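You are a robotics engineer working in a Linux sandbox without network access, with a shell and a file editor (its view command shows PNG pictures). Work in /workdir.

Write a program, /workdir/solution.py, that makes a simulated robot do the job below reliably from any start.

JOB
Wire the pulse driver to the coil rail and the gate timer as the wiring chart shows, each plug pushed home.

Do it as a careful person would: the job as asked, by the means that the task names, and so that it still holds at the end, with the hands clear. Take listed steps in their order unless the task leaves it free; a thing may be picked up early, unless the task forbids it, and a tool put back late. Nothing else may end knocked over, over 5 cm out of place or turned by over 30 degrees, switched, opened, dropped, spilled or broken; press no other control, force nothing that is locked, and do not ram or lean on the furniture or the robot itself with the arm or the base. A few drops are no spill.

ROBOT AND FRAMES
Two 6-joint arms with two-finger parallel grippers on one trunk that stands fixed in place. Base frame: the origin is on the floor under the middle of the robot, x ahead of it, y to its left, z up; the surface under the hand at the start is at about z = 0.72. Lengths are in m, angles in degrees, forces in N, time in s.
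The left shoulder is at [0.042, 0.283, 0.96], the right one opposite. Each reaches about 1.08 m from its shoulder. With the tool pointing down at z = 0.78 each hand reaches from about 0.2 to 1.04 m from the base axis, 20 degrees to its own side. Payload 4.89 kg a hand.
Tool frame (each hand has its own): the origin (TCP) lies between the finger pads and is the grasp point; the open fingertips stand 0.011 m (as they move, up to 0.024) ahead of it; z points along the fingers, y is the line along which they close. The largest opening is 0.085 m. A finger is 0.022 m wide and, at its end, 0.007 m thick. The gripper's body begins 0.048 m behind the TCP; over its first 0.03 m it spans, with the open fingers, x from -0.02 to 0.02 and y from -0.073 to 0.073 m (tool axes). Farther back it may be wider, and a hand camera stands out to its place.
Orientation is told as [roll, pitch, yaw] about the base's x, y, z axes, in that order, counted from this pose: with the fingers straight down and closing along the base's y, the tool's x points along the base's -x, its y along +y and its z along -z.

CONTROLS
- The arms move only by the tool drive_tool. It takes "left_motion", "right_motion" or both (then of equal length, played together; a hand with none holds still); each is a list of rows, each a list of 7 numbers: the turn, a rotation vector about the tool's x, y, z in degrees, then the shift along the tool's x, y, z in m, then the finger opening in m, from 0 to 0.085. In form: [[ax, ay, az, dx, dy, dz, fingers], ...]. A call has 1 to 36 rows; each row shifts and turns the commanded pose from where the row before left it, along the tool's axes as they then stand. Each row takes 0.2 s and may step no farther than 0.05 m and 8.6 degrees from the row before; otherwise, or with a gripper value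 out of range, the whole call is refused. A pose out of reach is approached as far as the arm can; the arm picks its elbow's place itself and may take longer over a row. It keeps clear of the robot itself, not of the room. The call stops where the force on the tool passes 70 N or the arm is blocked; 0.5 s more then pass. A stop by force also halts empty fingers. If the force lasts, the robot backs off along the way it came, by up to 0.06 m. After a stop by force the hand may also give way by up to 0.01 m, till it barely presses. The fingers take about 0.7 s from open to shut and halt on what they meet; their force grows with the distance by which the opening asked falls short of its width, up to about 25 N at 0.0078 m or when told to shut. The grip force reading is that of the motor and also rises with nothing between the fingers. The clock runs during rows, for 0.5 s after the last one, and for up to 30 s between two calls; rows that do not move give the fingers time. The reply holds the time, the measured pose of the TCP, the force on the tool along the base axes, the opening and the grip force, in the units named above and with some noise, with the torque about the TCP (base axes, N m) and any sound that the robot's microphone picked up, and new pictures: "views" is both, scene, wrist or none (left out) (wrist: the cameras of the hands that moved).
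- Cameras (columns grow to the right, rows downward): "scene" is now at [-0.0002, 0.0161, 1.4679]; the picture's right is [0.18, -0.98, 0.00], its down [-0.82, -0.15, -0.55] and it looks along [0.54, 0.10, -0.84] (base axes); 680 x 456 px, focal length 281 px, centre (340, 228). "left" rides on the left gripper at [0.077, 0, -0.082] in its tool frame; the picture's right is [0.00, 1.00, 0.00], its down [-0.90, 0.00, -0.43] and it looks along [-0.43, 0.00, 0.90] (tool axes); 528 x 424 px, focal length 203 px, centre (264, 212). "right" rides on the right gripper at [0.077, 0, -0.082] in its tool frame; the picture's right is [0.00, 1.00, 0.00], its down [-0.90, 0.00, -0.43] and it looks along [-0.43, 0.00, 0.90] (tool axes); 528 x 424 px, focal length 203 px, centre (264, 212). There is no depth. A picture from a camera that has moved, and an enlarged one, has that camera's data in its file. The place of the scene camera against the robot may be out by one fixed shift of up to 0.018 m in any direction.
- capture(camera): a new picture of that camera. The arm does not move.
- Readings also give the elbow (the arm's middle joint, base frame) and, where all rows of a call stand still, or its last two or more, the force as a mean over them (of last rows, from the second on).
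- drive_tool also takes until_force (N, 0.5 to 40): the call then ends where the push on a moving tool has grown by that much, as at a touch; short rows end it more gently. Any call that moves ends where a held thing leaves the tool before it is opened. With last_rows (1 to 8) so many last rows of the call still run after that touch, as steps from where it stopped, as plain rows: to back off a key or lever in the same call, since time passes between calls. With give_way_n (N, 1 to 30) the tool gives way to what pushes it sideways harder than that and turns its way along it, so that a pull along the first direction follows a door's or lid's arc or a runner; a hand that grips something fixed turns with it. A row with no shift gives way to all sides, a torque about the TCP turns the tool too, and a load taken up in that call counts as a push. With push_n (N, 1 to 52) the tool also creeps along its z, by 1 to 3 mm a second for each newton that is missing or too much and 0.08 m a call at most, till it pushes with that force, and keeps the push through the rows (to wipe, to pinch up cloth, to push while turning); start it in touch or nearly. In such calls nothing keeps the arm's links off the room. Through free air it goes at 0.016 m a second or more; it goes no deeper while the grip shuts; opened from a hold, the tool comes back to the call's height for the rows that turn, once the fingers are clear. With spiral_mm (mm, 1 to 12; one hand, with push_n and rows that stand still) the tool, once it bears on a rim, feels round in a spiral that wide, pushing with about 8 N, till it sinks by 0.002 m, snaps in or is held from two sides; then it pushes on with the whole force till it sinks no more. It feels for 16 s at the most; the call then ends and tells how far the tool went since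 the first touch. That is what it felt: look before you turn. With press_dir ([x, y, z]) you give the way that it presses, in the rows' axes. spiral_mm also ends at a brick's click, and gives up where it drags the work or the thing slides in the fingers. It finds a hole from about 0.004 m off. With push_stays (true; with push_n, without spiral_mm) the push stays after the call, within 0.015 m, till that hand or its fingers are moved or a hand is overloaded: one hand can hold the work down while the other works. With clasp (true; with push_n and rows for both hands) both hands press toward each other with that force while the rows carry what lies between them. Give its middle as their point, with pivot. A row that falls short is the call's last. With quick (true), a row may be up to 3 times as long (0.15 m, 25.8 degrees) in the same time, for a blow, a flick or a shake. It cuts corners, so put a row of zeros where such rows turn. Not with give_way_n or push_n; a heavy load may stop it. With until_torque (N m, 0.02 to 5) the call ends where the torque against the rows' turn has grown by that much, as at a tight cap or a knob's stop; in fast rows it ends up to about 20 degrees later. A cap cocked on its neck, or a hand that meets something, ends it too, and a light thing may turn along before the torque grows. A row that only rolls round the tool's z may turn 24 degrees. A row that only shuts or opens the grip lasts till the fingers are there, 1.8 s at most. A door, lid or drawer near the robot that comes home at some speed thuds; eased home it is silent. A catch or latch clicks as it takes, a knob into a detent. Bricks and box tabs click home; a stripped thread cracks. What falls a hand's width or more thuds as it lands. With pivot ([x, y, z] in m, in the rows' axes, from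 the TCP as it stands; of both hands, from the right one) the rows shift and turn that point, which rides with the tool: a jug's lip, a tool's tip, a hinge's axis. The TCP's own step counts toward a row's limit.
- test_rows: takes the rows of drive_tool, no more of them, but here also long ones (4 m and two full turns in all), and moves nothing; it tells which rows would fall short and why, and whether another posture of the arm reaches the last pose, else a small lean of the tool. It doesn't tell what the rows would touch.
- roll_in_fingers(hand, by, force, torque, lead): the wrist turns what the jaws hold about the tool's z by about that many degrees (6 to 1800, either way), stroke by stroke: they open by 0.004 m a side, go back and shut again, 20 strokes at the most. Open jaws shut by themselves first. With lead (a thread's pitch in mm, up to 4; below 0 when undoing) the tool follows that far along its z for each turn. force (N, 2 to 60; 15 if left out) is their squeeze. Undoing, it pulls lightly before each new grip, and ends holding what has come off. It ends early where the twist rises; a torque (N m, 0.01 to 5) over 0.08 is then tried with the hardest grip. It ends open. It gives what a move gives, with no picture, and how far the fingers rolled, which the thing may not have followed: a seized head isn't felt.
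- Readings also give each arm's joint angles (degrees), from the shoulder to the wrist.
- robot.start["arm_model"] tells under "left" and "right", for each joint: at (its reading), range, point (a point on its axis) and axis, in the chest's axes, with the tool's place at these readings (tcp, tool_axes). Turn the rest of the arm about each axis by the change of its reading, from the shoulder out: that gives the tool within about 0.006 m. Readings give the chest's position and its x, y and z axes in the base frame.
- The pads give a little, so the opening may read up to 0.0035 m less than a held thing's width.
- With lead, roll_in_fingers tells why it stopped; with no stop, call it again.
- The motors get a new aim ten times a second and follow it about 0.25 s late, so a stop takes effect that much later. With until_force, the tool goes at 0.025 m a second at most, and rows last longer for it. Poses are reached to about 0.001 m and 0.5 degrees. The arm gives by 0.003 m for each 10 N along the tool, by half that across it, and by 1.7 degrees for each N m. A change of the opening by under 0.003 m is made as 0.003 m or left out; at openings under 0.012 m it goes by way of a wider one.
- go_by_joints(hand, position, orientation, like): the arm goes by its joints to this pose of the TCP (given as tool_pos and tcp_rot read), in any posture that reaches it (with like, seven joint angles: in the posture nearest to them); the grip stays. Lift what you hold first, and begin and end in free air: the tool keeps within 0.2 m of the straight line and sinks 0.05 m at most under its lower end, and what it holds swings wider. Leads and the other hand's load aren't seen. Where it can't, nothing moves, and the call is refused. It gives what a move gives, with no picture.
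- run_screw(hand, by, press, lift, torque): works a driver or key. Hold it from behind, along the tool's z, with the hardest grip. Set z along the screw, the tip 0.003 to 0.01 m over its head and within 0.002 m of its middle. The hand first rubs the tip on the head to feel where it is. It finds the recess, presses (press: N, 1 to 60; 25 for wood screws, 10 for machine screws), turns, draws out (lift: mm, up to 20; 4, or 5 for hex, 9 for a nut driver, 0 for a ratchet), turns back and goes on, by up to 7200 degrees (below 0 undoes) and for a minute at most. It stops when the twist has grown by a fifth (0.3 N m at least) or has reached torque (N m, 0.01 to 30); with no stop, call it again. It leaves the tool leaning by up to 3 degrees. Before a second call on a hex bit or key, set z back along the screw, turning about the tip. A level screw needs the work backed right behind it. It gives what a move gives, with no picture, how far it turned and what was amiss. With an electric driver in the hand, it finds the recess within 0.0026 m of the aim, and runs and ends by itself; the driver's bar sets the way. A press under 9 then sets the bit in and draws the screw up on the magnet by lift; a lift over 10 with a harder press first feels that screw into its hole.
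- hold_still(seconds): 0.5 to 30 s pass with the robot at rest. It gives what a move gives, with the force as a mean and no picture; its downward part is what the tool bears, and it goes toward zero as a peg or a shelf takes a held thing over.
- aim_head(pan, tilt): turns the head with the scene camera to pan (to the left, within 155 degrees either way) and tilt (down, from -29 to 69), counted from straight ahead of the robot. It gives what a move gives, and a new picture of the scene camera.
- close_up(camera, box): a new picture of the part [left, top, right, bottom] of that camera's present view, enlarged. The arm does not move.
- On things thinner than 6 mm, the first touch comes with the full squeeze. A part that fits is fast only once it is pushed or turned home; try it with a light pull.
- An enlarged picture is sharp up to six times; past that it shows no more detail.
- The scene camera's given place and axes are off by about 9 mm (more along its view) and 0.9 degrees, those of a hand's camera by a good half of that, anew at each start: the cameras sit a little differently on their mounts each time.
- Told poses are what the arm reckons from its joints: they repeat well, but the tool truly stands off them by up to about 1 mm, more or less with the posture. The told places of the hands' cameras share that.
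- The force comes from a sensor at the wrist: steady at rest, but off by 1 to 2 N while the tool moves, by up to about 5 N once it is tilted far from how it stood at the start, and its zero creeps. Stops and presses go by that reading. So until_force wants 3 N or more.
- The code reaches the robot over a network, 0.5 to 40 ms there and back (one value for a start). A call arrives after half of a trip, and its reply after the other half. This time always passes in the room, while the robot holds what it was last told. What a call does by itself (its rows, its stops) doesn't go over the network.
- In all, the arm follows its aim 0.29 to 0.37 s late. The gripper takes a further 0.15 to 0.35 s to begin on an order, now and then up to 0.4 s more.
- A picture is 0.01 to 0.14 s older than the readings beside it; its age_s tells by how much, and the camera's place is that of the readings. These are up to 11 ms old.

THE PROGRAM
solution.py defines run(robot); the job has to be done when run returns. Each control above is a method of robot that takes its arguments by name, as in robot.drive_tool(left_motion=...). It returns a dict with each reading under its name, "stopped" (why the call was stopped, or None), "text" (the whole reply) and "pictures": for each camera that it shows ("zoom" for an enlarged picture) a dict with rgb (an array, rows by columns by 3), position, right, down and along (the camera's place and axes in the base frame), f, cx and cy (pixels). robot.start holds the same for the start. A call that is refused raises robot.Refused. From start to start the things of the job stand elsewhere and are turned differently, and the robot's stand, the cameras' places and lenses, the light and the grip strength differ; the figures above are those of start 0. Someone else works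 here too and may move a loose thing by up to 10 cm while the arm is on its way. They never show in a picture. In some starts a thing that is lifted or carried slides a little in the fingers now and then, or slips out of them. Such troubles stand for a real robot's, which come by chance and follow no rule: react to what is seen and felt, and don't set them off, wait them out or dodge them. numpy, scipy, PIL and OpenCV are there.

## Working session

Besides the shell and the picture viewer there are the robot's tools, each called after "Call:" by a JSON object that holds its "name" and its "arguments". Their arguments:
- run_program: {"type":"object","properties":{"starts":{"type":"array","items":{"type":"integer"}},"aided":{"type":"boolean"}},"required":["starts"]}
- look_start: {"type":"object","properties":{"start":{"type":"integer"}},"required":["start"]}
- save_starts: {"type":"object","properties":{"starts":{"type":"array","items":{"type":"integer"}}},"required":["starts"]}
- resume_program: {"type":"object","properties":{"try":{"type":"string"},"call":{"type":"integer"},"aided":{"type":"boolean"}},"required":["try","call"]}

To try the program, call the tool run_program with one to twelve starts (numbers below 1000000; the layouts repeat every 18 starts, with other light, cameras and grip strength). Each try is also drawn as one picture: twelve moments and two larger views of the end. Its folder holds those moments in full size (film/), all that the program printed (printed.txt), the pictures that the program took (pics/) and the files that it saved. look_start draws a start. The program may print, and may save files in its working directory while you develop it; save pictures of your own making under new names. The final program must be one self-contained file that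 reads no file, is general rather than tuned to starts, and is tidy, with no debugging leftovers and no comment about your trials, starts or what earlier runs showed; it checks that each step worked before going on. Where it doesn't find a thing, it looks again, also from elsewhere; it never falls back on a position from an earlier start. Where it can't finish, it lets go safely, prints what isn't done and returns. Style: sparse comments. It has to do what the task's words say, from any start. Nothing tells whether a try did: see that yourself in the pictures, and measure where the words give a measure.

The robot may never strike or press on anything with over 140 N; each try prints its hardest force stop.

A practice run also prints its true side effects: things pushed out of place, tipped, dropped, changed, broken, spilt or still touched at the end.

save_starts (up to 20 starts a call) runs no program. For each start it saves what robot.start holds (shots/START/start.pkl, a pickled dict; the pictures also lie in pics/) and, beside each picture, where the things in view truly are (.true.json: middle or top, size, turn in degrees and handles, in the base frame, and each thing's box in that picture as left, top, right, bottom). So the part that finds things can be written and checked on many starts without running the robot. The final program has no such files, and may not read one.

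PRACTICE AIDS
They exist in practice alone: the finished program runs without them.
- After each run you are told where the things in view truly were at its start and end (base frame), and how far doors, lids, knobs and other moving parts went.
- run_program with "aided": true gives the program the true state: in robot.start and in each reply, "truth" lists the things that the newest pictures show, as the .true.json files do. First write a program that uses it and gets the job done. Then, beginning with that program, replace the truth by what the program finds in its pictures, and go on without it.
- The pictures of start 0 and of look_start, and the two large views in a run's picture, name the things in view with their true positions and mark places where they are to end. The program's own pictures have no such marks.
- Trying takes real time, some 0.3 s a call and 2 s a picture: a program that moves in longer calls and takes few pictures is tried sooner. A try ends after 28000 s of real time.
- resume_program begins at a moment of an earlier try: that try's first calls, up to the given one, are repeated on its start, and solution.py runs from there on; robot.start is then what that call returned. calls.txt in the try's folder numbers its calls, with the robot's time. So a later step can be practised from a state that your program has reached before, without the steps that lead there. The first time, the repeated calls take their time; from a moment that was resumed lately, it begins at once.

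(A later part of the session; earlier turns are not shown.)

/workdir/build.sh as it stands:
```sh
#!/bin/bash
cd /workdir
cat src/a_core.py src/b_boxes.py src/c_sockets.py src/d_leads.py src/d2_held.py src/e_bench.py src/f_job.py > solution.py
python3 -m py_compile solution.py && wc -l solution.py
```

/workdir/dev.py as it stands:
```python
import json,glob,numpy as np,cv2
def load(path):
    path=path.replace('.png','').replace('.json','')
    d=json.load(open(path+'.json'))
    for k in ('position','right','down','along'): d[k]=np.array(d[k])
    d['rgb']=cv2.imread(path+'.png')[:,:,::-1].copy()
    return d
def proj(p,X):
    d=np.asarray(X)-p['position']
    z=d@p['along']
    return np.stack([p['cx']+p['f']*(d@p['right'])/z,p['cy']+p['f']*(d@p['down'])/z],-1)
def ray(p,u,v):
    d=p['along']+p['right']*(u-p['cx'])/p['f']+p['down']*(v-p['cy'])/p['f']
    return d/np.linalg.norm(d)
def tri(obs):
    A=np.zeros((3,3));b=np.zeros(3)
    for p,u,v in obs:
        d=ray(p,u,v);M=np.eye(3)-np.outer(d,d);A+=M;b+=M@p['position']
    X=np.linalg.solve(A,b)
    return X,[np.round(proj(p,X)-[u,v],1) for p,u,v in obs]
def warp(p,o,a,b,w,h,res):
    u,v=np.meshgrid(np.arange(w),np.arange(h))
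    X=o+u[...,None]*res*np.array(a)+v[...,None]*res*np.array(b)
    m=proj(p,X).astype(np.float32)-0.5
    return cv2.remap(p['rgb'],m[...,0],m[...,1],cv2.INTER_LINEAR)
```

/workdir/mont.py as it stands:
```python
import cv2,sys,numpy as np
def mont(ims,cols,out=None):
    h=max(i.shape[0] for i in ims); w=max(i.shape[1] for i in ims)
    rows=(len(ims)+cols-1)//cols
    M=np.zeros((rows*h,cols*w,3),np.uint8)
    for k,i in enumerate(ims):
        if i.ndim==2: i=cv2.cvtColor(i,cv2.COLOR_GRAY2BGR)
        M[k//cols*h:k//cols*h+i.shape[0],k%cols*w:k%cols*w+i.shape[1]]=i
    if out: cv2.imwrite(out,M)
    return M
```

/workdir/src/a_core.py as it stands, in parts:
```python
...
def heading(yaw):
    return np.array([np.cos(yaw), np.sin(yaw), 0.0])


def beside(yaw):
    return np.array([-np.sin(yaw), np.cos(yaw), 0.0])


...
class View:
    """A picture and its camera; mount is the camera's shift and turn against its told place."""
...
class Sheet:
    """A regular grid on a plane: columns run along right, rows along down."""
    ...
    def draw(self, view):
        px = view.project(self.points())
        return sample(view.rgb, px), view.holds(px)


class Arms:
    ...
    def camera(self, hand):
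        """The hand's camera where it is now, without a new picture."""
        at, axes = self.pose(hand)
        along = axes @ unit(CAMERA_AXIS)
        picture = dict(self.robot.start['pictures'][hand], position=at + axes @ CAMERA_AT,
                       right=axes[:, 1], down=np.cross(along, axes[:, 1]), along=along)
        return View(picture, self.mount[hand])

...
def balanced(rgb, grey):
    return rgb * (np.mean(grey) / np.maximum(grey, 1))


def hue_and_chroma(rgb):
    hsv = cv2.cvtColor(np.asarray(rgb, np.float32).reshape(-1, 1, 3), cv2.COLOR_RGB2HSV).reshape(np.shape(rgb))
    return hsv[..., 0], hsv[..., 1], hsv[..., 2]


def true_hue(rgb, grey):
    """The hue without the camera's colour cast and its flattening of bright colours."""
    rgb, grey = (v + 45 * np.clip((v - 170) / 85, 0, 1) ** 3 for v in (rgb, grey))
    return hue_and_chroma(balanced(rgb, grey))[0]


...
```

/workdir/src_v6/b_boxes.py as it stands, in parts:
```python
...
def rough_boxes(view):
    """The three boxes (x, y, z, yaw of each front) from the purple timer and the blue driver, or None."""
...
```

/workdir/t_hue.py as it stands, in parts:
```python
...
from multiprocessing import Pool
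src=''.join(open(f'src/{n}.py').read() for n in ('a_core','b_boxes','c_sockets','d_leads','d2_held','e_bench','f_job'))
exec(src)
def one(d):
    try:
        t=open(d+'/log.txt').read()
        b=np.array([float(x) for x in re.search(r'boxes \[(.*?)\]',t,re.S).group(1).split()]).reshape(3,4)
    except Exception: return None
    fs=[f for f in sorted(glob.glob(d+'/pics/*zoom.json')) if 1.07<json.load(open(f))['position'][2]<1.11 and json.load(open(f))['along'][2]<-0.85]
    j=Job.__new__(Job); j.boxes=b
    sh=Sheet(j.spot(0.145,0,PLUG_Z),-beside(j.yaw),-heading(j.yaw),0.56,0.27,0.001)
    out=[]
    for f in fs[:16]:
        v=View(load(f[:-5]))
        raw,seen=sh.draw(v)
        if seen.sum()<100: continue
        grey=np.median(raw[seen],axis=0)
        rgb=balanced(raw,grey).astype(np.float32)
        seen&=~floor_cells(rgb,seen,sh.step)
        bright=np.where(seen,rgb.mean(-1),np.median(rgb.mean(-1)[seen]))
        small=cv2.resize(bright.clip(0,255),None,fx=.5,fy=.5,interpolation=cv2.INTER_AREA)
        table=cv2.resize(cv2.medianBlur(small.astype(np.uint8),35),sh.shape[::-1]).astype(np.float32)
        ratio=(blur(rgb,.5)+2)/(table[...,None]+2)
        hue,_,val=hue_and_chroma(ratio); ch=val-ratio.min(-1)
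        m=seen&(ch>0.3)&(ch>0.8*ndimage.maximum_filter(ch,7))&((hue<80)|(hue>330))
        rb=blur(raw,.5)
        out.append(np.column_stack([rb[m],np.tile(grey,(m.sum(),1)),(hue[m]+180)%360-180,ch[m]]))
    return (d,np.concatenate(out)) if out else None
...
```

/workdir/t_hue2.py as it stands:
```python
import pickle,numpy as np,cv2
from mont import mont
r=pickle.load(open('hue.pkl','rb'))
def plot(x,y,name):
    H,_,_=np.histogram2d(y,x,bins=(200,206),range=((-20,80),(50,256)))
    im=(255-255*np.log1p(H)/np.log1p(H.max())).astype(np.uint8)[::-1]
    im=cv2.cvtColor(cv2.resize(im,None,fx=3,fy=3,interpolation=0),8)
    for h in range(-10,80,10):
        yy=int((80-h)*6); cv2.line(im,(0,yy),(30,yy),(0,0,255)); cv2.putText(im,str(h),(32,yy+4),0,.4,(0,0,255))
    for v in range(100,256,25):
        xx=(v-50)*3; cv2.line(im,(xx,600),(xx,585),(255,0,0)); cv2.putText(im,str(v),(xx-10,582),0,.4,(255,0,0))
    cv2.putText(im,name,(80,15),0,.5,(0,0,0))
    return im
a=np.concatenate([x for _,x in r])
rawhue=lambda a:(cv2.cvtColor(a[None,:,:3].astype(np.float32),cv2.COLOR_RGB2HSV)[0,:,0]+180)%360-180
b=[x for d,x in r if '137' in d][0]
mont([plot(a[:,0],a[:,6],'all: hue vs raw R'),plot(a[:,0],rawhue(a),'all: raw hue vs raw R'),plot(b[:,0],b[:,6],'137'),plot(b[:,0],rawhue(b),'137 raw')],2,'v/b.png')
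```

View /workdir/v/a.png

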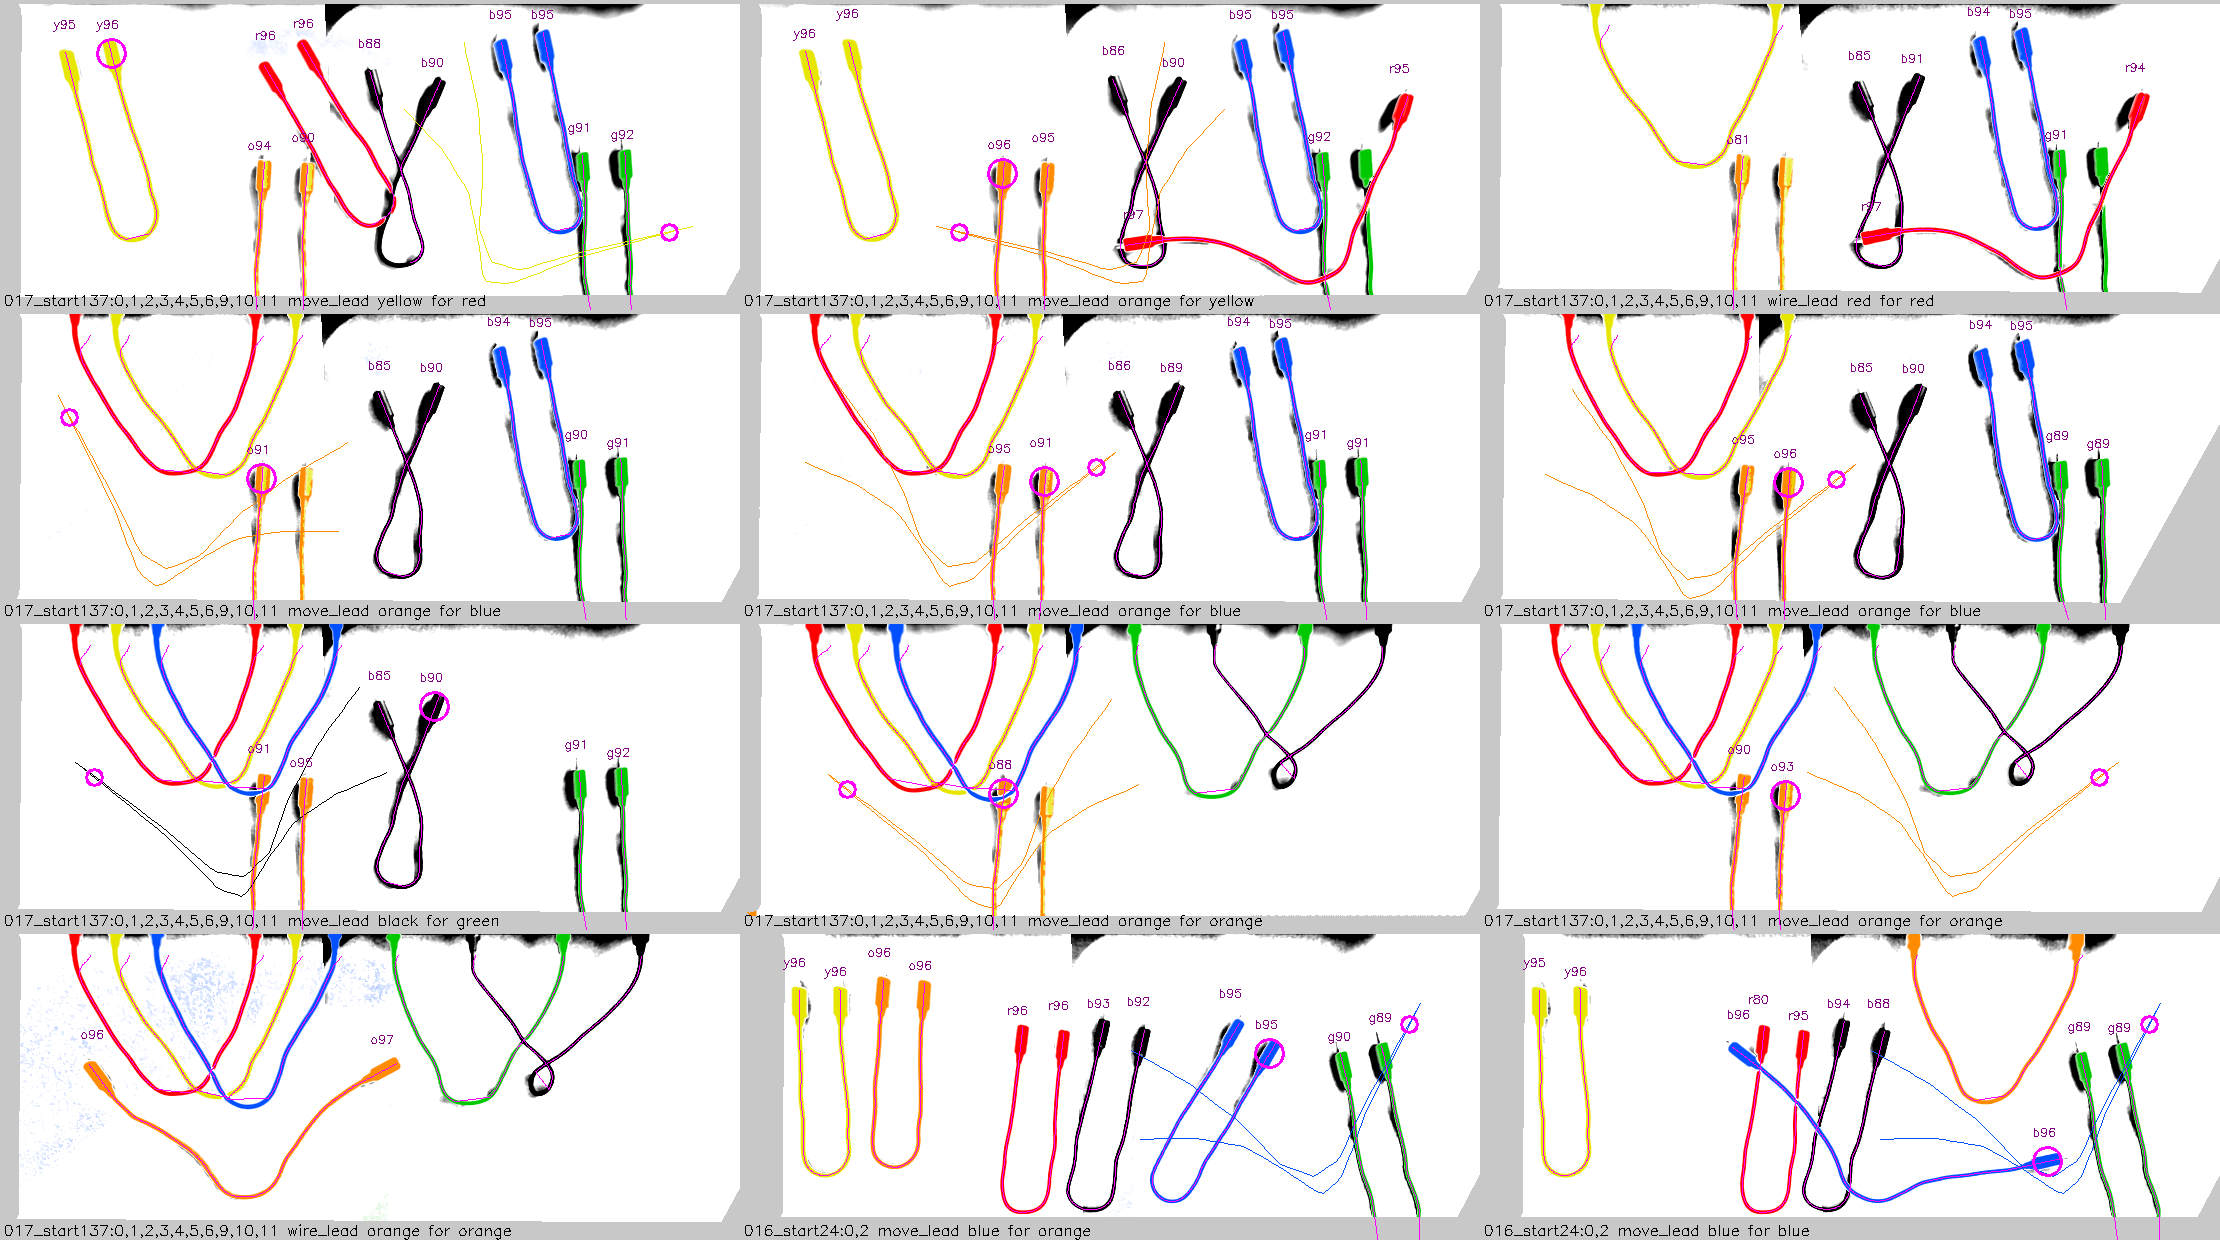

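```bash
cd /workdir && sed -i 's/m=seen&(ch>0.3)&(ch>0.8\*ndimage.maximum_filter(ch,7))&((hue<80)|(hue>330))/m=seen\&(ch>0.2)\&(ch>0.5*ndimage.maximum_filter(ch,7))\&((hue<100)|(hue>330))/' t_hue.py && python3 t_hue.py && cat > t_hue3.py <<'EOF'
exec(open('t_hue2.py').read().split("a=np.conc")[0])
a=np.concatenate([x for _,x in r])
H=lambda rgb:(cv2.cvtColor(rgb[None].astype(np.float32),cv2.COLOR_RGB2HSV)[0,:,0]+180)%360-180
def hue(a,k,lo,p,mode):
    rgb=a[:,:3]; g=a[:,3:6]
    f=lambda x:x+k*np.clip((x-lo)/(255-lo),0,1)**p
    if mode==1: g=f(g)
    gain=g.mean(1,keepdims=True)/g
    if mode==2: gain=gain**(1-np.clip((rgb.max(1,keepdims=True)-200)/55,0,1))
    return H(f(rgb)*gain)
mont([plot(a[:,0],hue(a,*p),str(p)) for p in ((45,170,3,1),(45,170,3,0),(60,170,3,0),(0,170,3,2),(25,170,3,2),(35,170,3,2))],3,'v/b.png')
EOF
python3 t_hue3.py
```

```text
45
```

View /workdir/v/b.png

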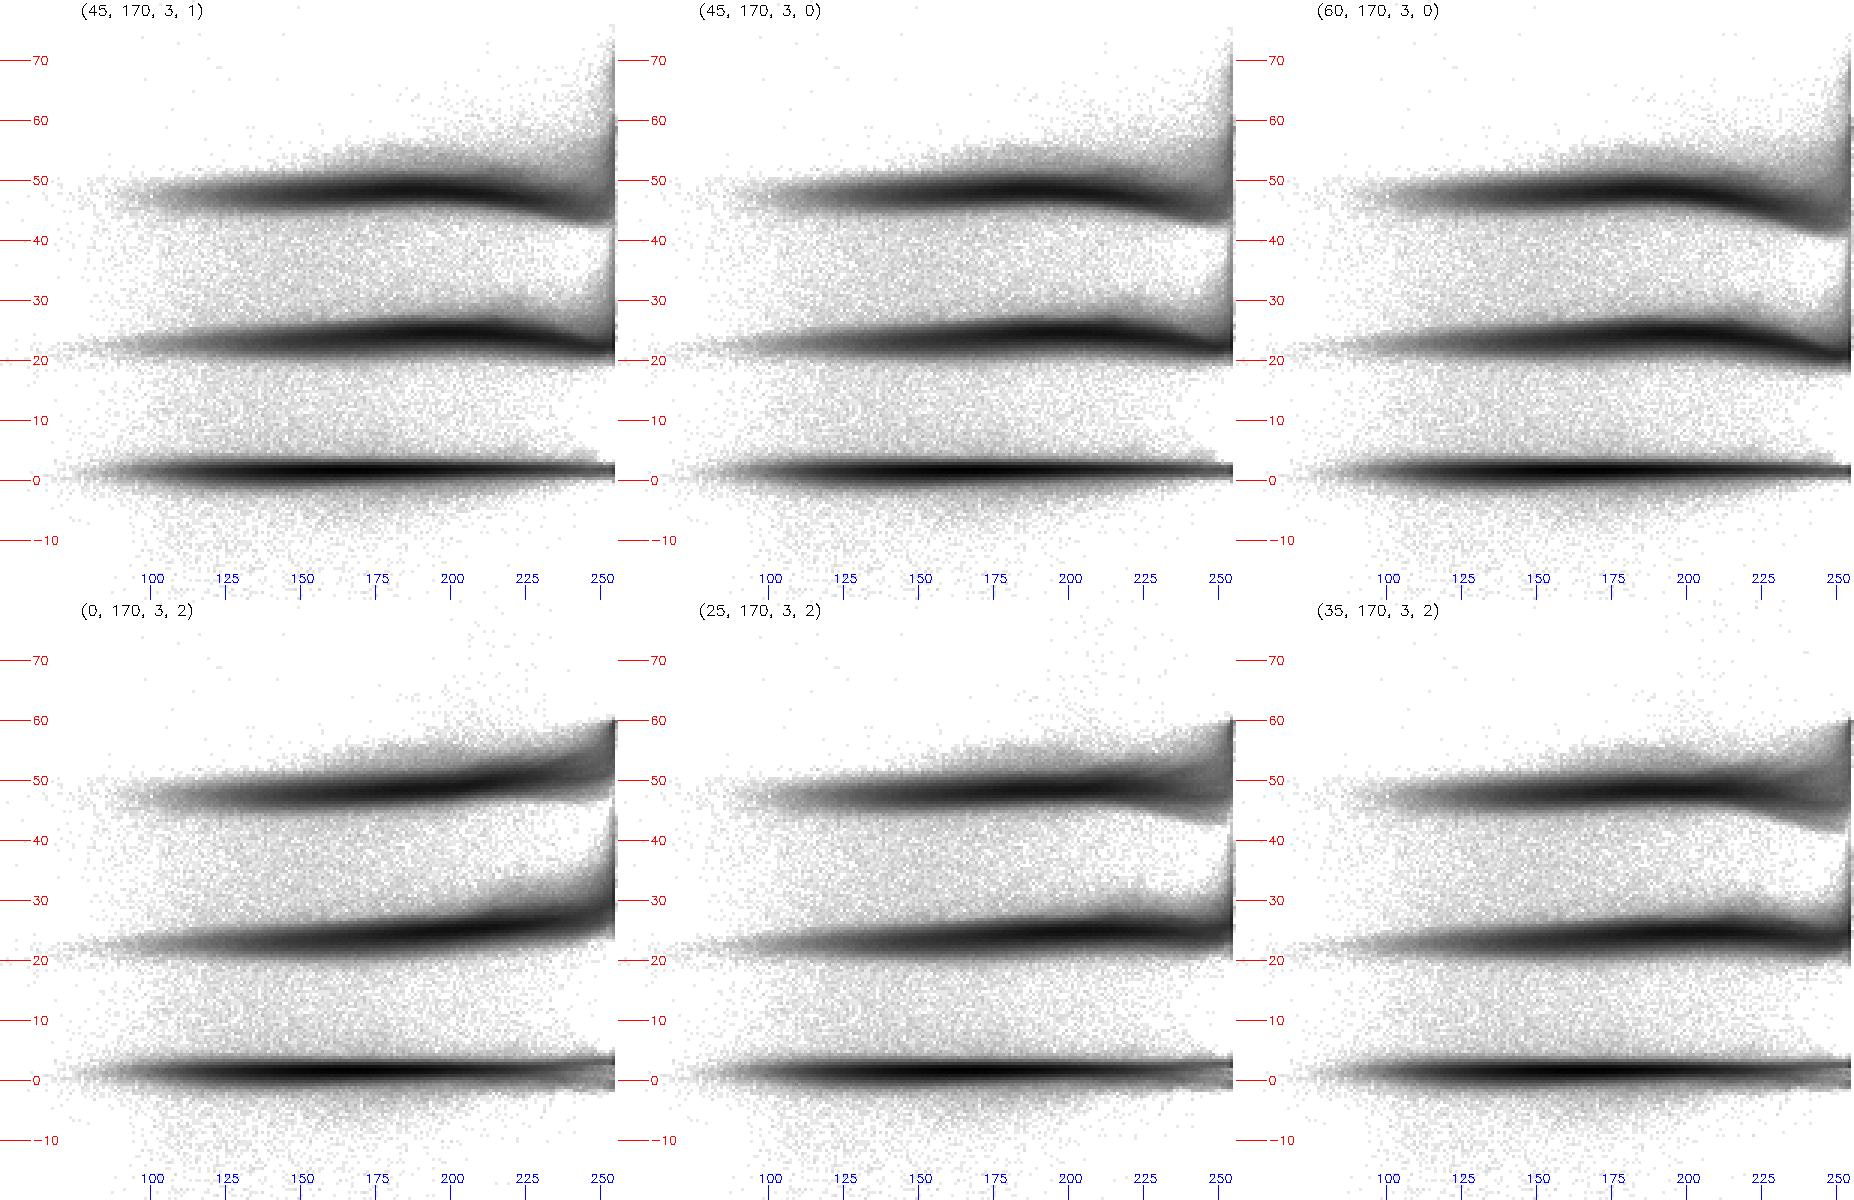

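```bash
cd /workdir && cat > t_hue4.py <<'EOF'
import pickle,numpy as np,cv2
from mont import mont
r=pickle.load(open('hue.pkl','rb'))
a=np.concatenate([x for _,x in r])
def plot(x,y,name):
    H,_,_=np.histogram2d(y,x,bins=(256,256),range=((0,256),(0,256)))
    im=(255-255*np.log1p(H)/np.log1p(H.max())).astype(np.uint8)[::-1]
    im=cv2.cvtColor(cv2.resize(im,None,fx=2,fy=2,interpolation=0),8)
    for v in range(25,256,25):
        yy=(256-v)*2; cv2.line(im,(0,yy),(10,yy),(0,0,255)); cv2.putText(im,str(v),(12,yy+4),0,.4,(0,0,255))
        xx=v*2; cv2.line(im,(xx,512),(xx,500),(255,0,0)); cv2.putText(im,str(v),(xx-10,498),0,.4,(255,0,0))
    cv2.putText(im,name,(200,400),0,.5,(0,0,0))
    return im
ims=[]
for lo,hi in ((230,245),(245,252),(252,256)):
    m=(a[:,0]>lo)&(a[:,0]<=hi); ims.append(plot(a[m,2],a[m,1],f'G vs B, R {lo}-{hi}'))
mont(ims,3,'v/b.png')
EOF
python3 t_hue4.py
```

```text
(no output)
```

View /workdir/v/b.png

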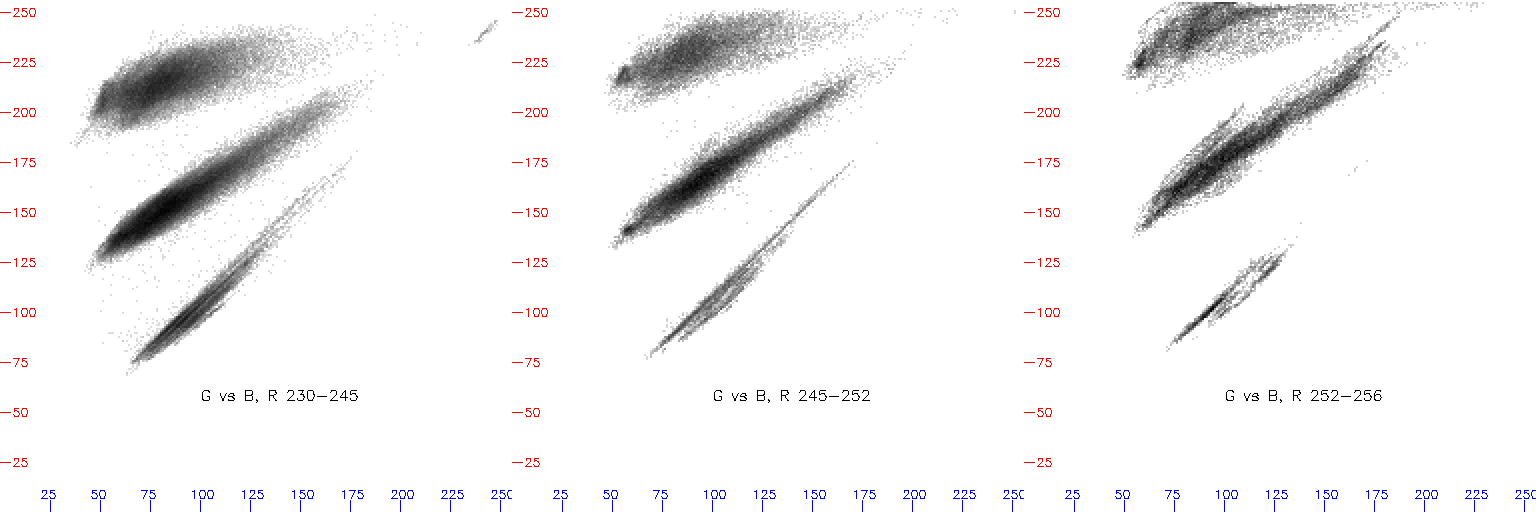

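```bash
cd /workdir && python3 - <<'EOF'
def sub(path, old, new):
    t=open(path).read(); assert t.count(old)==1,(path,old,t.count(old)); open(path,'w').write(t.replace(old,new))
sub('src/a_core.py','''    """The hue without the camera's colour cast and its flattening of bright colours."""
    rgb, grey = (v + 45 * np.clip((v - 170) / 85, 0, 1) ** 3 for v in (rgb, grey))
    return hue_and_chroma(balanced(rgb, grey))[0]
''','''    """The hue without the camera's colour cast; in glare the red that is cut off is made up for."""
    glare = np.clip((rgb[..., :1] - 200) / 55, 0, 1) ** 2
    return hue_and_chroma((1 - glare) * balanced(rgb, grey) + glare * (rgb + [35, 0, 0]))[0]
''')
EOF
./build.sh; cat > t_hue3.py <<'EOF'
exec(open('t_hue2.py').read().split("a=np.conc")[0])
a=np.concatenate([x for _,x in r])
H=lambda rgb:(cv2.cvtColor(rgb[None].astype(np.float32),cv2.COLOR_RGB2HSV)[0,:,0]+180)%360-180
rgb=a[:,:3]; g=a[:,3:6]; gl=np.clip((rgb[:,:1]-200)/55,0,1)**2
mont([plot(a[:,0],H((1-gl)*rgb*g.mean(1,keepdims=True)/g+gl*(rgb+[k,0,0])),str(k)) for k in (28,35)],2,'v/b.png')
EOF
python3 t_hue3.py; python3 t_plan.py 017_start137:0,1,2,3,9,11 2>&1 | grep -v "time\|=="
```

```text
1665 solution.py
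    beneath {}
target red ['yellow'] True
    ways [(4.7, 'yellow', -1, 'right'), (5.9, 'yellow', 1, 'left')]
    beneath {'green': ['red'], 'black': ['red']}
target yellow ['orange'] True
    ways [(4.7, 'orange', 1, 'left'), (4.9, 'orange', -1, 'left')]
    beneath {'green': ['red'], 'black': ['red']}
target red [] True
    beneath {}
target blue ['orange'] True
    ways [(1.2, 'orange', -1, 'left'), (1.3, 'orange', 1, 'left')]
    beneath {'orange': ['blue']}
target orange [] False
    ways [(7.1, 'orange', -1, 'left'), (22.9, 'orange', 1, 'left')]
    beneath {}
target orange [] True
```

View /workdir/v/b.png

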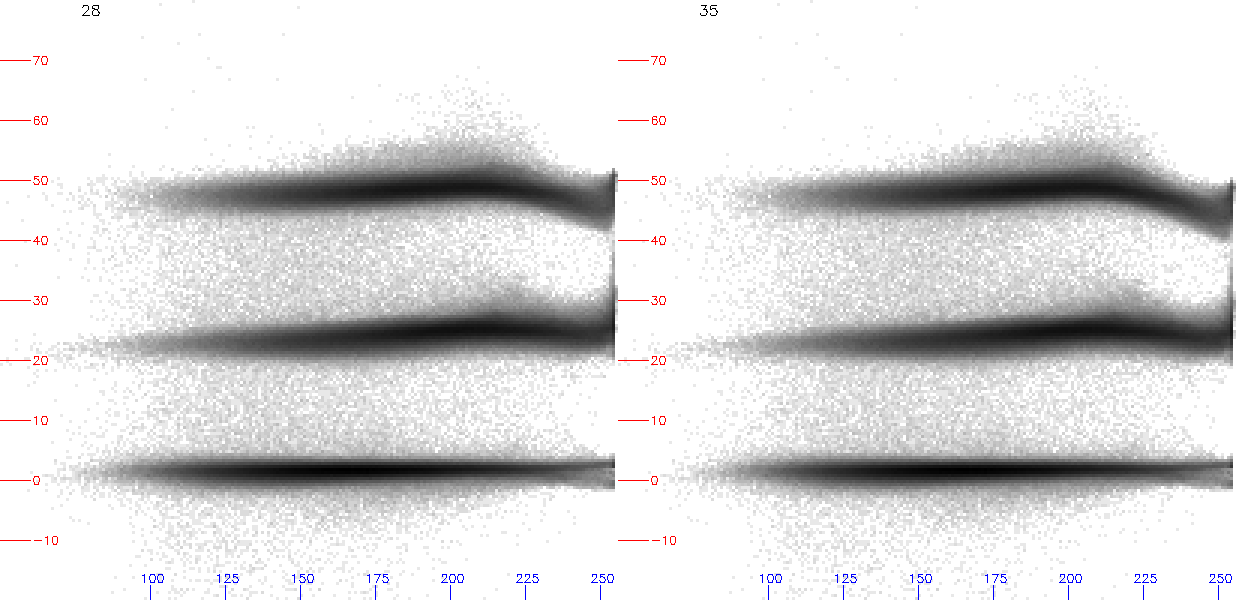

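View /workdir/v/a.png

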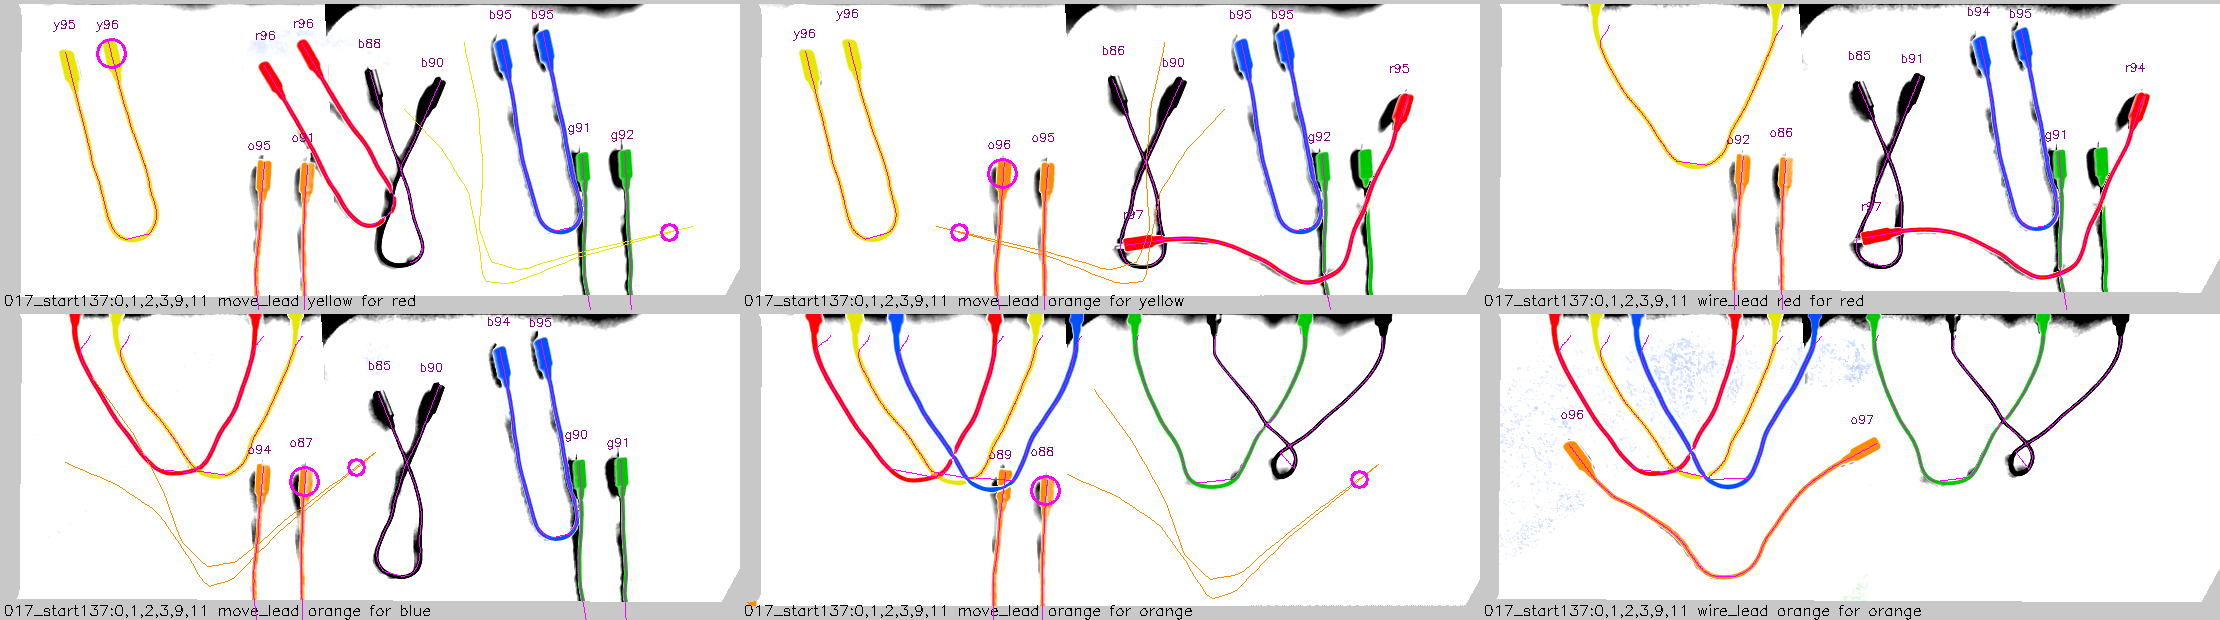

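```bash
cd /workdir && sed -i 's/rgb + \[35, 0, 0\]/rgb + [32, 0, 0]/' src/a_core.py && ./build.sh && ls shots | wc -l && ls shots | sort -n | tr '\n' ' '; cat t_box.py
```

```text
1665 solution.py
18
0 1 2 3 4 5 6 7 8 9 10 11 12 13 14 15 16 17 import glob,sys,json,numpy as np
from t_ch2 import boxes_of
import re
for run in sorted(glob.glob('runs/'+sys.argv[1])):
    try: b,m=boxes_of(run)
    except Exception: continue
    x=round((b[1,0]-0.485)/0.05)*0.05+0.485; y=round((b[1,1]+0.16)/0.05)*0.05-0.16
    T=np.array([[x,y+0.222,0.7537,0],[x,y,0.7537,0],[x,y-0.215,0.7537,0]])
    e=(b-T)*[1000,1000,1000,57.3]
    sock=[l.split('|')[0].split('sockets')[1].strip() for l in open(run+'/log.txt') if 'sockets [' in l][-1]
    print(run[5:].ljust(12),'x',np.round(e[:,0],1),'y',np.round(e[:,1],1),'z',np.round(e[:,2],1),'yaw',np.round(e[:,3],2),sock)
```

Call:
{"name": "save_starts", "arguments": {"starts": [200,201,202,203,204,205,206,207,208,209,210,211,212,213,214,215,216,217,218,219]}}

```text
shots/200: start.pkl, pics/000_scene.true.json, pics/000_right.true.json, pics/000_left.true.json
shots/201: start.pkl, pics/000_scene.true.json, pics/000_right.true.json, pics/000_left.true.json
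shots/202: start.pkl, pics/000_scene.true.json, pics/000_right.true.json, pics/000_left.true.json
shots/203: start.pkl, pics/000_scene.true.json, pics/000_right.true.json, pics/000_left.true.json
shots/204: start.pkl, pics/000_scene.true.json, pics/000_right.true.json, pics/000_left.true.json
shots/205: start.pkl, pics/000_scene.true.json, pics/000_right.true.json, pics/000_left.true.json
shots/206: start.pkl, pics/000_scene.true.json, pics/000_right.true.json, pics/000_left.true.json
shots/207: start.pkl, pics/000_scene.true.json, pics/000_right.true.json, pics/000_left.true.json
shots/208: start.pkl, pics/000_scene.true.json, pics/000_right.true.json, pics/000_left.true.json
shots/209: start.pkl, pics/000_scene.true.json, pics/000_right.true.json, pics/000_left.true.json
shots/210: start.pkl, pics/000_scene.true.json, pics/000_right.true.json, pics/000_left.true.json
shots/211: start.pkl, pics/000_scene.true.json, pics/000_right.true.json, pics/000_left.true.json
shots/212: start.pkl, pics/000_scene.true.json, pics/000_right.true.json, pics/000_left.true.json
shots/213: start.pkl, pics/000_scene.true.json, pics/000_right.true.json, pics/000_left.true.json
shots/214: start.pkl, pics/000_scene.true.json, pics/000_right.true.json, pics/000_left.true.json
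shots/215: start.pkl, pics/000_scene.true.json, pics/000_right.true.json, pics/000_left.true.json
shots/216: start.pkl, pics/000_scene.true.json, pics/000_right.true.json, pics/000_left.true.json
shots/217: start.pkl, pics/000_scene.true.json, pics/000_right.true.json, pics/000_left.true.json
shots/218: start.pkl, pics/000_scene.true.json, pics/000_right.true.json, pics/000_left.true.json
shots/219: start.pkl, pics/000_scene.true.json, pics/000_right.true.json, pics/000_left.true.json
```

Call:
{"name": "save_starts", "arguments": {"starts": [220,221,222,223,224,225,226,227,228,229,230,231,232,233,234,235,236,237,238,239]}}

```text
shots/220: start.pkl, pics/000_scene.true.json, pics/000_right.true.json, pics/000_left.true.json
shots/221: start.pkl, pics/000_scene.true.json, pics/000_right.true.json, pics/000_left.true.json
shots/222: start.pkl, pics/000_scene.true.json, pics/000_right.true.json, pics/000_left.true.json
shots/223: start.pkl, pics/000_scene.true.json, pics/000_right.true.json, pics/000_left.true.json
shots/224: start.pkl, pics/000_scene.true.json, pics/000_right.true.json, pics/000_left.true.json
shots/225: start.pkl, pics/000_scene.true.json, pics/000_right.true.json, pics/000_left.true.json
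shots/226: start.pkl, pics/000_scene.true.json, pics/000_right.true.json, pics/000_left.true.json
shots/227: start.pkl, pics/000_scene.true.json, pics/000_right.true.json, pics/000_left.true.json
shots/228: start.pkl, pics/000_scene.true.json, pics/000_right.true.json, pics/000_left.true.json
shots/229: start.pkl, pics/000_scene.true.json, pics/000_right.true.json, pics/000_left.true.json
shots/230: start.pkl, pics/000_scene.true.json, pics/000_right.true.json, pics/000_left.true.json
shots/231: start.pkl, pics/000_scene.true.json, pics/000_right.true.json, pics/000_left.true.json
shots/232: start.pkl, pics/000_scene.true.json, pics/000_right.true.json, pics/000_left.true.json
shots/233: start.pkl, pics/000_scene.true.json, pics/000_right.true.json, pics/000_left.true.json
shots/234: start.pkl, pics/000_scene.true.json, pics/000_right.true.json, pics/000_left.true.json
shots/235: start.pkl, pics/000_scene.true.json, pics/000_right.true.json, pics/000_left.true.json
shots/236: start.pkl, pics/000_scene.true.json, pics/000_right.true.json, pics/000_left.true.json
shots/237: start.pkl, pics/000_scene.true.json, pics/000_right.true.json, pics/000_left.true.json
shots/238: start.pkl, pics/000_scene.true.json, pics/000_right.true.json, pics/000_left.true.json
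shots/239: start.pkl, pics/000_scene.true.json, pics/000_right.true.json, pics/000_left.true.json
```

Call:
{"name": "save_starts", "arguments": {"starts": [240,241,242,243,244,245,246,247,248,249,250,251,252,253,254,255,256,257,258,259]}}

```text
shots/240: start.pkl, pics/000_scene.true.json, pics/000_right.true.json, pics/000_left.true.json
shots/241: start.pkl, pics/000_scene.true.json, pics/000_right.true.json, pics/000_left.true.json
shots/242: start.pkl, pics/000_scene.true.json, pics/000_right.true.json, pics/000_left.true.json
shots/243: start.pkl, pics/000_scene.true.json, pics/000_right.true.json, pics/000_left.true.json
shots/244: start.pkl, pics/000_scene.true.json, pics/000_right.true.json, pics/000_left.true.json
shots/245: start.pkl, pics/000_scene.true.json, pics/000_right.true.json, pics/000_left.true.json
shots/246: start.pkl, pics/000_scene.true.json, pics/000_right.true.json, pics/000_left.true.json
shots/247: start.pkl, pics/000_scene.true.json, pics/000_right.true.json, pics/000_left.true.json
shots/248: start.pkl, pics/000_scene.true.json, pics/000_right.true.json, pics/000_left.true.json
shots/249: start.pkl, pics/000_scene.true.json, pics/000_right.true.json, pics/000_left.true.json
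shots/250: start.pkl, pics/000_scene.true.json, pics/000_right.true.json, pics/000_left.true.json
shots/251: start.pkl, pics/000_scene.true.json, pics/000_right.true.json, pics/000_left.true.json
shots/252: start.pkl, pics/000_scene.true.json, pics/000_right.true.json, pics/000_left.true.json
shots/253: start.pkl, pics/000_scene.true.json, pics/000_right.true.json, pics/000_left.true.json
shots/254: start.pkl, pics/000_scene.true.json, pics/000_right.true.json, pics/000_left.true.json
shots/255: start.pkl, pics/000_scene.true.json, pics/000_right.true.json, pics/000_left.true.json
shots/256: start.pkl, pics/000_scene.true.json, pics/000_right.true.json, pics/000_left.true.json
shots/257: start.pkl, pics/000_scene.true.json, pics/000_right.true.json, pics/000_left.true.json
shots/258: start.pkl, pics/000_scene.true.json, pics/000_right.true.json, pics/000_left.true.json
shots/259: start.pkl, pics/000_scene.true.json, pics/000_right.true.json, pics/000_left.true.json
```

Call:
{"name": "save_starts", "arguments": {"starts": [260,261,262,263,264,265,266,267,268,269,270,271,272,273,274,275,276,277,278,279]}}

```text
shots/260: start.pkl, pics/000_scene.true.json, pics/000_right.true.json, pics/000_left.true.json
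shots/261: start.pkl, pics/000_scene.true.json, pics/000_right.true.json, pics/000_left.true.json
shots/262: start.pkl, pics/000_scene.true.json, pics/000_right.true.json, pics/000_left.true.json
shots/263: start.pkl, pics/000_scene.true.json, pics/000_right.true.json, pics/000_left.true.json
shots/264: start.pkl, pics/000_scene.true.json, pics/000_right.true.json, pics/000_left.true.json
shots/265: start.pkl, pics/000_scene.true.json, pics/000_right.true.json, pics/000_left.true.json
shots/266: start.pkl, pics/000_scene.true.json, pics/000_right.true.json, pics/000_left.true.json
shots/267: start.pkl, pics/000_scene.true.json, pics/000_right.true.json, pics/000_left.true.json
shots/268: start.pkl, pics/000_scene.true.json, pics/000_right.true.json, pics/000_left.true.json
shots/269: start.pkl, pics/000_scene.true.json, pics/000_right.true.json, pics/000_left.true.json
shots/270: start.pkl, pics/000_scene.true.json, pics/000_right.true.json, pics/000_left.true.json
shots/271: start.pkl, pics/000_scene.true.json, pics/000_right.true.json, pics/000_left.true.json
shots/272: start.pkl, pics/000_scene.true.json, pics/000_right.true.json, pics/000_left.true.json
shots/273: start.pkl, pics/000_scene.true.json, pics/000_right.true.json, pics/000_left.true.json
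shots/274: start.pkl, pics/000_scene.true.json, pics/000_right.true.json, pics/000_left.true.json
shots/275: start.pkl, pics/000_scene.true.json, pics/000_right.true.json, pics/000_left.true.json
shots/276: start.pkl, pics/000_scene.true.json, pics/000_right.true.json, pics/000_left.true.json
shots/277: start.pkl, pics/000_scene.true.json, pics/000_right.true.json, pics/000_left.true.json
shots/278: start.pkl, pics/000_scene.true.json, pics/000_right.true.json, pics/000_left.true.json
shots/279: start.pkl, pics/000_scene.true.json, pics/000_right.true.json, pics/000_left.true.json
```

Call:
{"name": "save_starts", "arguments": {"starts": [280,281,282,283,284,285,286,287,288,289,290,291,292,293,294,295,296,297,298,299]}}

```text
shots/280: start.pkl, pics/000_scene.true.json, pics/000_right.true.json, pics/000_left.true.json
shots/281: start.pkl, pics/000_scene.true.json, pics/000_right.true.json, pics/000_left.true.json
shots/282: start.pkl, pics/000_scene.true.json, pics/000_right.true.json, pics/000_left.true.json
shots/283: start.pkl, pics/000_scene.true.json, pics/000_right.true.json, pics/000_left.true.json
shots/284: start.pkl, pics/000_scene.true.json, pics/000_right.true.json, pics/000_left.true.json
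shots/285: start.pkl, pics/000_scene.true.json, pics/000_right.true.json, pics/000_left.true.json
shots/286: start.pkl, pics/000_scene.true.json, pics/000_right.true.json, pics/000_left.true.json
shots/287: start.pkl, pics/000_scene.true.json, pics/000_right.true.json, pics/000_left.true.json
shots/288: start.pkl, pics/000_scene.true.json, pics/000_right.true.json, pics/000_left.true.json
shots/289: start.pkl, pics/000_scene.true.json, pics/000_right.true.json, pics/000_left.true.json
shots/290: start.pkl, pics/000_scene.true.json, pics/000_right.true.json, pics/000_left.true.json
shots/291: start.pkl, pics/000_scene.true.json, pics/000_right.true.json, pics/000_left.true.json
shots/292: start.pkl, pics/000_scene.true.json, pics/000_right.true.json, pics/000_left.true.json
shots/293: start.pkl, pics/000_scene.true.json, pics/000_right.true.json, pics/000_left.true.json
shots/294: start.pkl, pics/000_scene.true.json, pics/000_right.true.json, pics/000_left.true.json
shots/295: start.pkl, pics/000_scene.true.json, pics/000_right.true.json, pics/000_left.true.json
shots/296: start.pkl, pics/000_scene.true.json, pics/000_right.true.json, pics/000_left.true.json
shots/297: start.pkl, pics/000_scene.true.json, pics/000_right.true.json, pics/000_left.true.json
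shots/298: start.pkl, pics/000_scene.true.json, pics/000_right.true.json, pics/000_left.true.json
shots/299: start.pkl, pics/000_scene.true.json, pics/000_right.true.json, pics/000_left.true.json
```

```bash
cd /workdir && cat > t_light.py <<'EOF'
import glob,pickle,json,sys
from mont import mont
exec(''.join(open(f'src/{n}.py').read() for n in ('a_core','b_boxes')))
ims=[]
for n in range(int(sys.argv[1]),int(sys.argv[2])):
    s=pickle.load(open(f'shots/{n}/start.pkl','rb'))
    res=[rough_boxes(View(s['pictures'][c])) for c in ('right','left','scene')]
    ok=[b for b in res if b is not None]
    b=ok[0]
    x=round((b[1,0]-0.485)/0.05)*0.05+0.485; y=round((b[1,1]+0.16)/0.05)*0.05-0.16
    e=(b[1,0]-x,b[1,1]-y,b[1,3])
    spread=max(np.abs(o[1,:2]-b[1,:2]).max() for o in ok)
    if len(ok)<2 or spread>0.025 or abs(e[2])>0.08: print(n,[r is not None for r in res],np.round(e,3),round(spread,3))
    sh=Sheet(np.array([b[1,0]-0.08,b[1,1],0.73]),-beside(0),-heading(0),0.8,0.5,0.8/190)
    best=max((View(s['pictures'][c]) for c in ('right','left')),key=lambda v:sh.draw(v)[1].sum())
    rgb,seen=sh.draw(best)
    im=np.ascontiguousarray((rgb*seen[...,None]).astype(np.uint8)[...,::-1]); cv2.putText(im,str(n),(2,12),0,.45,(0,0,255),1); ims.append(im)
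mont(ims,10,'v/a.png')
EOF
python3 t_light.py 200 300
```

```text
200 [True, False, True] [ 0.001  0.011 -0.004] 0.04
201 [True, True, True] [-0.013  0.003 -0.02 ] 0.036
202 [True, False, True] [-0.013  0.004  0.043] 0.035
203 [True, False, True] [-0.022 -0.     0.039] 0.036
204 [True, False, True] [-0.011  0.005  0.013] 0.068
205 [True, False, False] [-0.002 -0.001 -0.014] 0.0
207 [True, False, False] [-0.022  0.002  0.06 ] 0.0
208 [True, False, True] [-0.014  0.013 -0.018] 0.034
209 [True, False, True] [-0.006 -0.004  0.04 ] 0.053
210 [True, False, True] [ 0.005  0.002 -0.023] 0.087
211 [True, False, True] [-0.007  0.007  0.002] 0.069
212 [True, False, True] [ 0.002  0.003 -0.02 ] 0.128
213 [True, False, False] [-0.014  0.021 -0.013] 0.0
214 [True, False, False] [-0.003  0.01   0.009] 0.0
216 [True, True, True] [-0.018  0.005 -0.024] 0.035
218 [True, False, True] [-0.009  0.016 -0.004] 0.04
220 [True, False, True] [-0.023  0.002  0.033] 0.051
223 [True, False, True] [-0.015  0.002  0.029] 0.037
224 [True, False, True] [-0.013  0.003  0.016] 0.034
226 [True, False, True] [-0.012  0.001  0.017] 0.028
227 [True, False, False] [-0.009 -0.019 -0.041] 0.0
228 [True, False, False] [-0.01   0.022 -0.036] 0.0
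229 [True, False, True] [ 0.024 -0.002  0.039] 0.038
230 [True, True, True] [-0.023  0.006  0.064] 0.036
231 [False, False, True] [ 0.004  0.017 -0.097] 0.0
234 [True, False, False] [-0.021 -0.02  -0.021] 0.0
236 [True, False, True] [-0.006  0.005  0.006] 0.029
237 [True, False, True] [-0.013 -0.003  0.051] 0.039
238 [True, False, True] [-0.023  0.001  0.009] 0.045
239 [True, False, True] [-0.019  0.008 -0.022] 0.03
240 [True, True, True] [0.025 0.009 0.003] 0.037
241 [True, True, True] [-0.003 -0.003 -0.009] 0.052
244 [True, False, True] [-0.001  0.003 -0.017] 0.033
245 [True, False, True] [-0.017 -0.014 -0.034] 0.045
246 [True, False, False] [-0.003  0.008  0.009] 0.0
247 [True, False, True] [-0.002  0.007 -0.01 ] 0.101
250 [True, False, False] [-0.017  0.005  0.025] 0.0
251 [True, False, False] [-0.001  0.007  0.004] 0.0
252 [True, False, True] [ 0.019 -0.014  0.287] 0.008
253 [True, False, False] [-0.005 -0.022 -0.043] 0.0
255 [True, False, False] [-0.016 -0.003  0.049] 0.0
256 [True, False, True] [-0.007  0.008  0.018] 0.025
258 [True, False, True] [-0.009  0.013 -0.028] 0.036
261 [True, False, True] [-0.011  0.02  -0.048] 0.073
262 [True, False, True] [-0.012  0.007  0.028] 0.031
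263 [True, False, False] [-0.022  0.009  0.057] 0.0
264 [True, False, True] [-0.021  0.003  0.066] 0.113
265 [True, False, False] [ 0.    -0.002 -0.007] 0.0
269 [True, False, True] [-0.022  0.01   0.035] 0.05
270 [True, False, True] [-0.011  0.003  0.034] 0.109
273 [True, True, True] [ 0.018 -0.004  0.018] 0.032
274 [True, False, False] [-0.016  0.001  0.018] 0.0
275 [True, False, True] [-0.001  0.005  0.013] 0.039
276 [True, False, True] [-0.023  0.003  0.021] 0.027
277 [True, False, True] [-0.002  0.005 -0.011] 0.033
279 [True, False, True] [-0.023  0.009  0.024] 0.026
280 [True, False, True] [-0.01  -0.001  0.035] 0.074
281 [True, False, True] [-0.011  0.008  0.039] 0.085
282 [True, False, True] [-0.005 -0.001  0.014] 0.048
284 [True, False, True] [-0.021  0.01   0.023] 0.031
285 [True, False, True] [-0.021  0.019 -0.025] 0.067
286 [True, False, True] [-0.009  0.008  0.038] 0.029
287 [True, False, True] [-0.016  0.005  0.01 ] 0.028
288 [True, False, False] [-0.011 -0.002  0.042] 0.0
289 [True, False, False] [-0.015 -0.023 -0.025] 0.0
291 [True, False, True] [ 0.022 -0.001  0.035] 0.029
292 [True, False, True] [-0.014  0.005  0.035] 0.037
293 [True, False, True] [-0.019  0.006  0.023] 0.037
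294 [True, False, True] [-0.019  0.016 -0.031] 0.139
295 [True, False, True] [-0.022 -0.001  0.072] 0.055
298 [True, False, True] [-0.015  0.008 -0.003] 0.032
299 [True, False, True] [-0.013  0.005  0.019] 0.091
```

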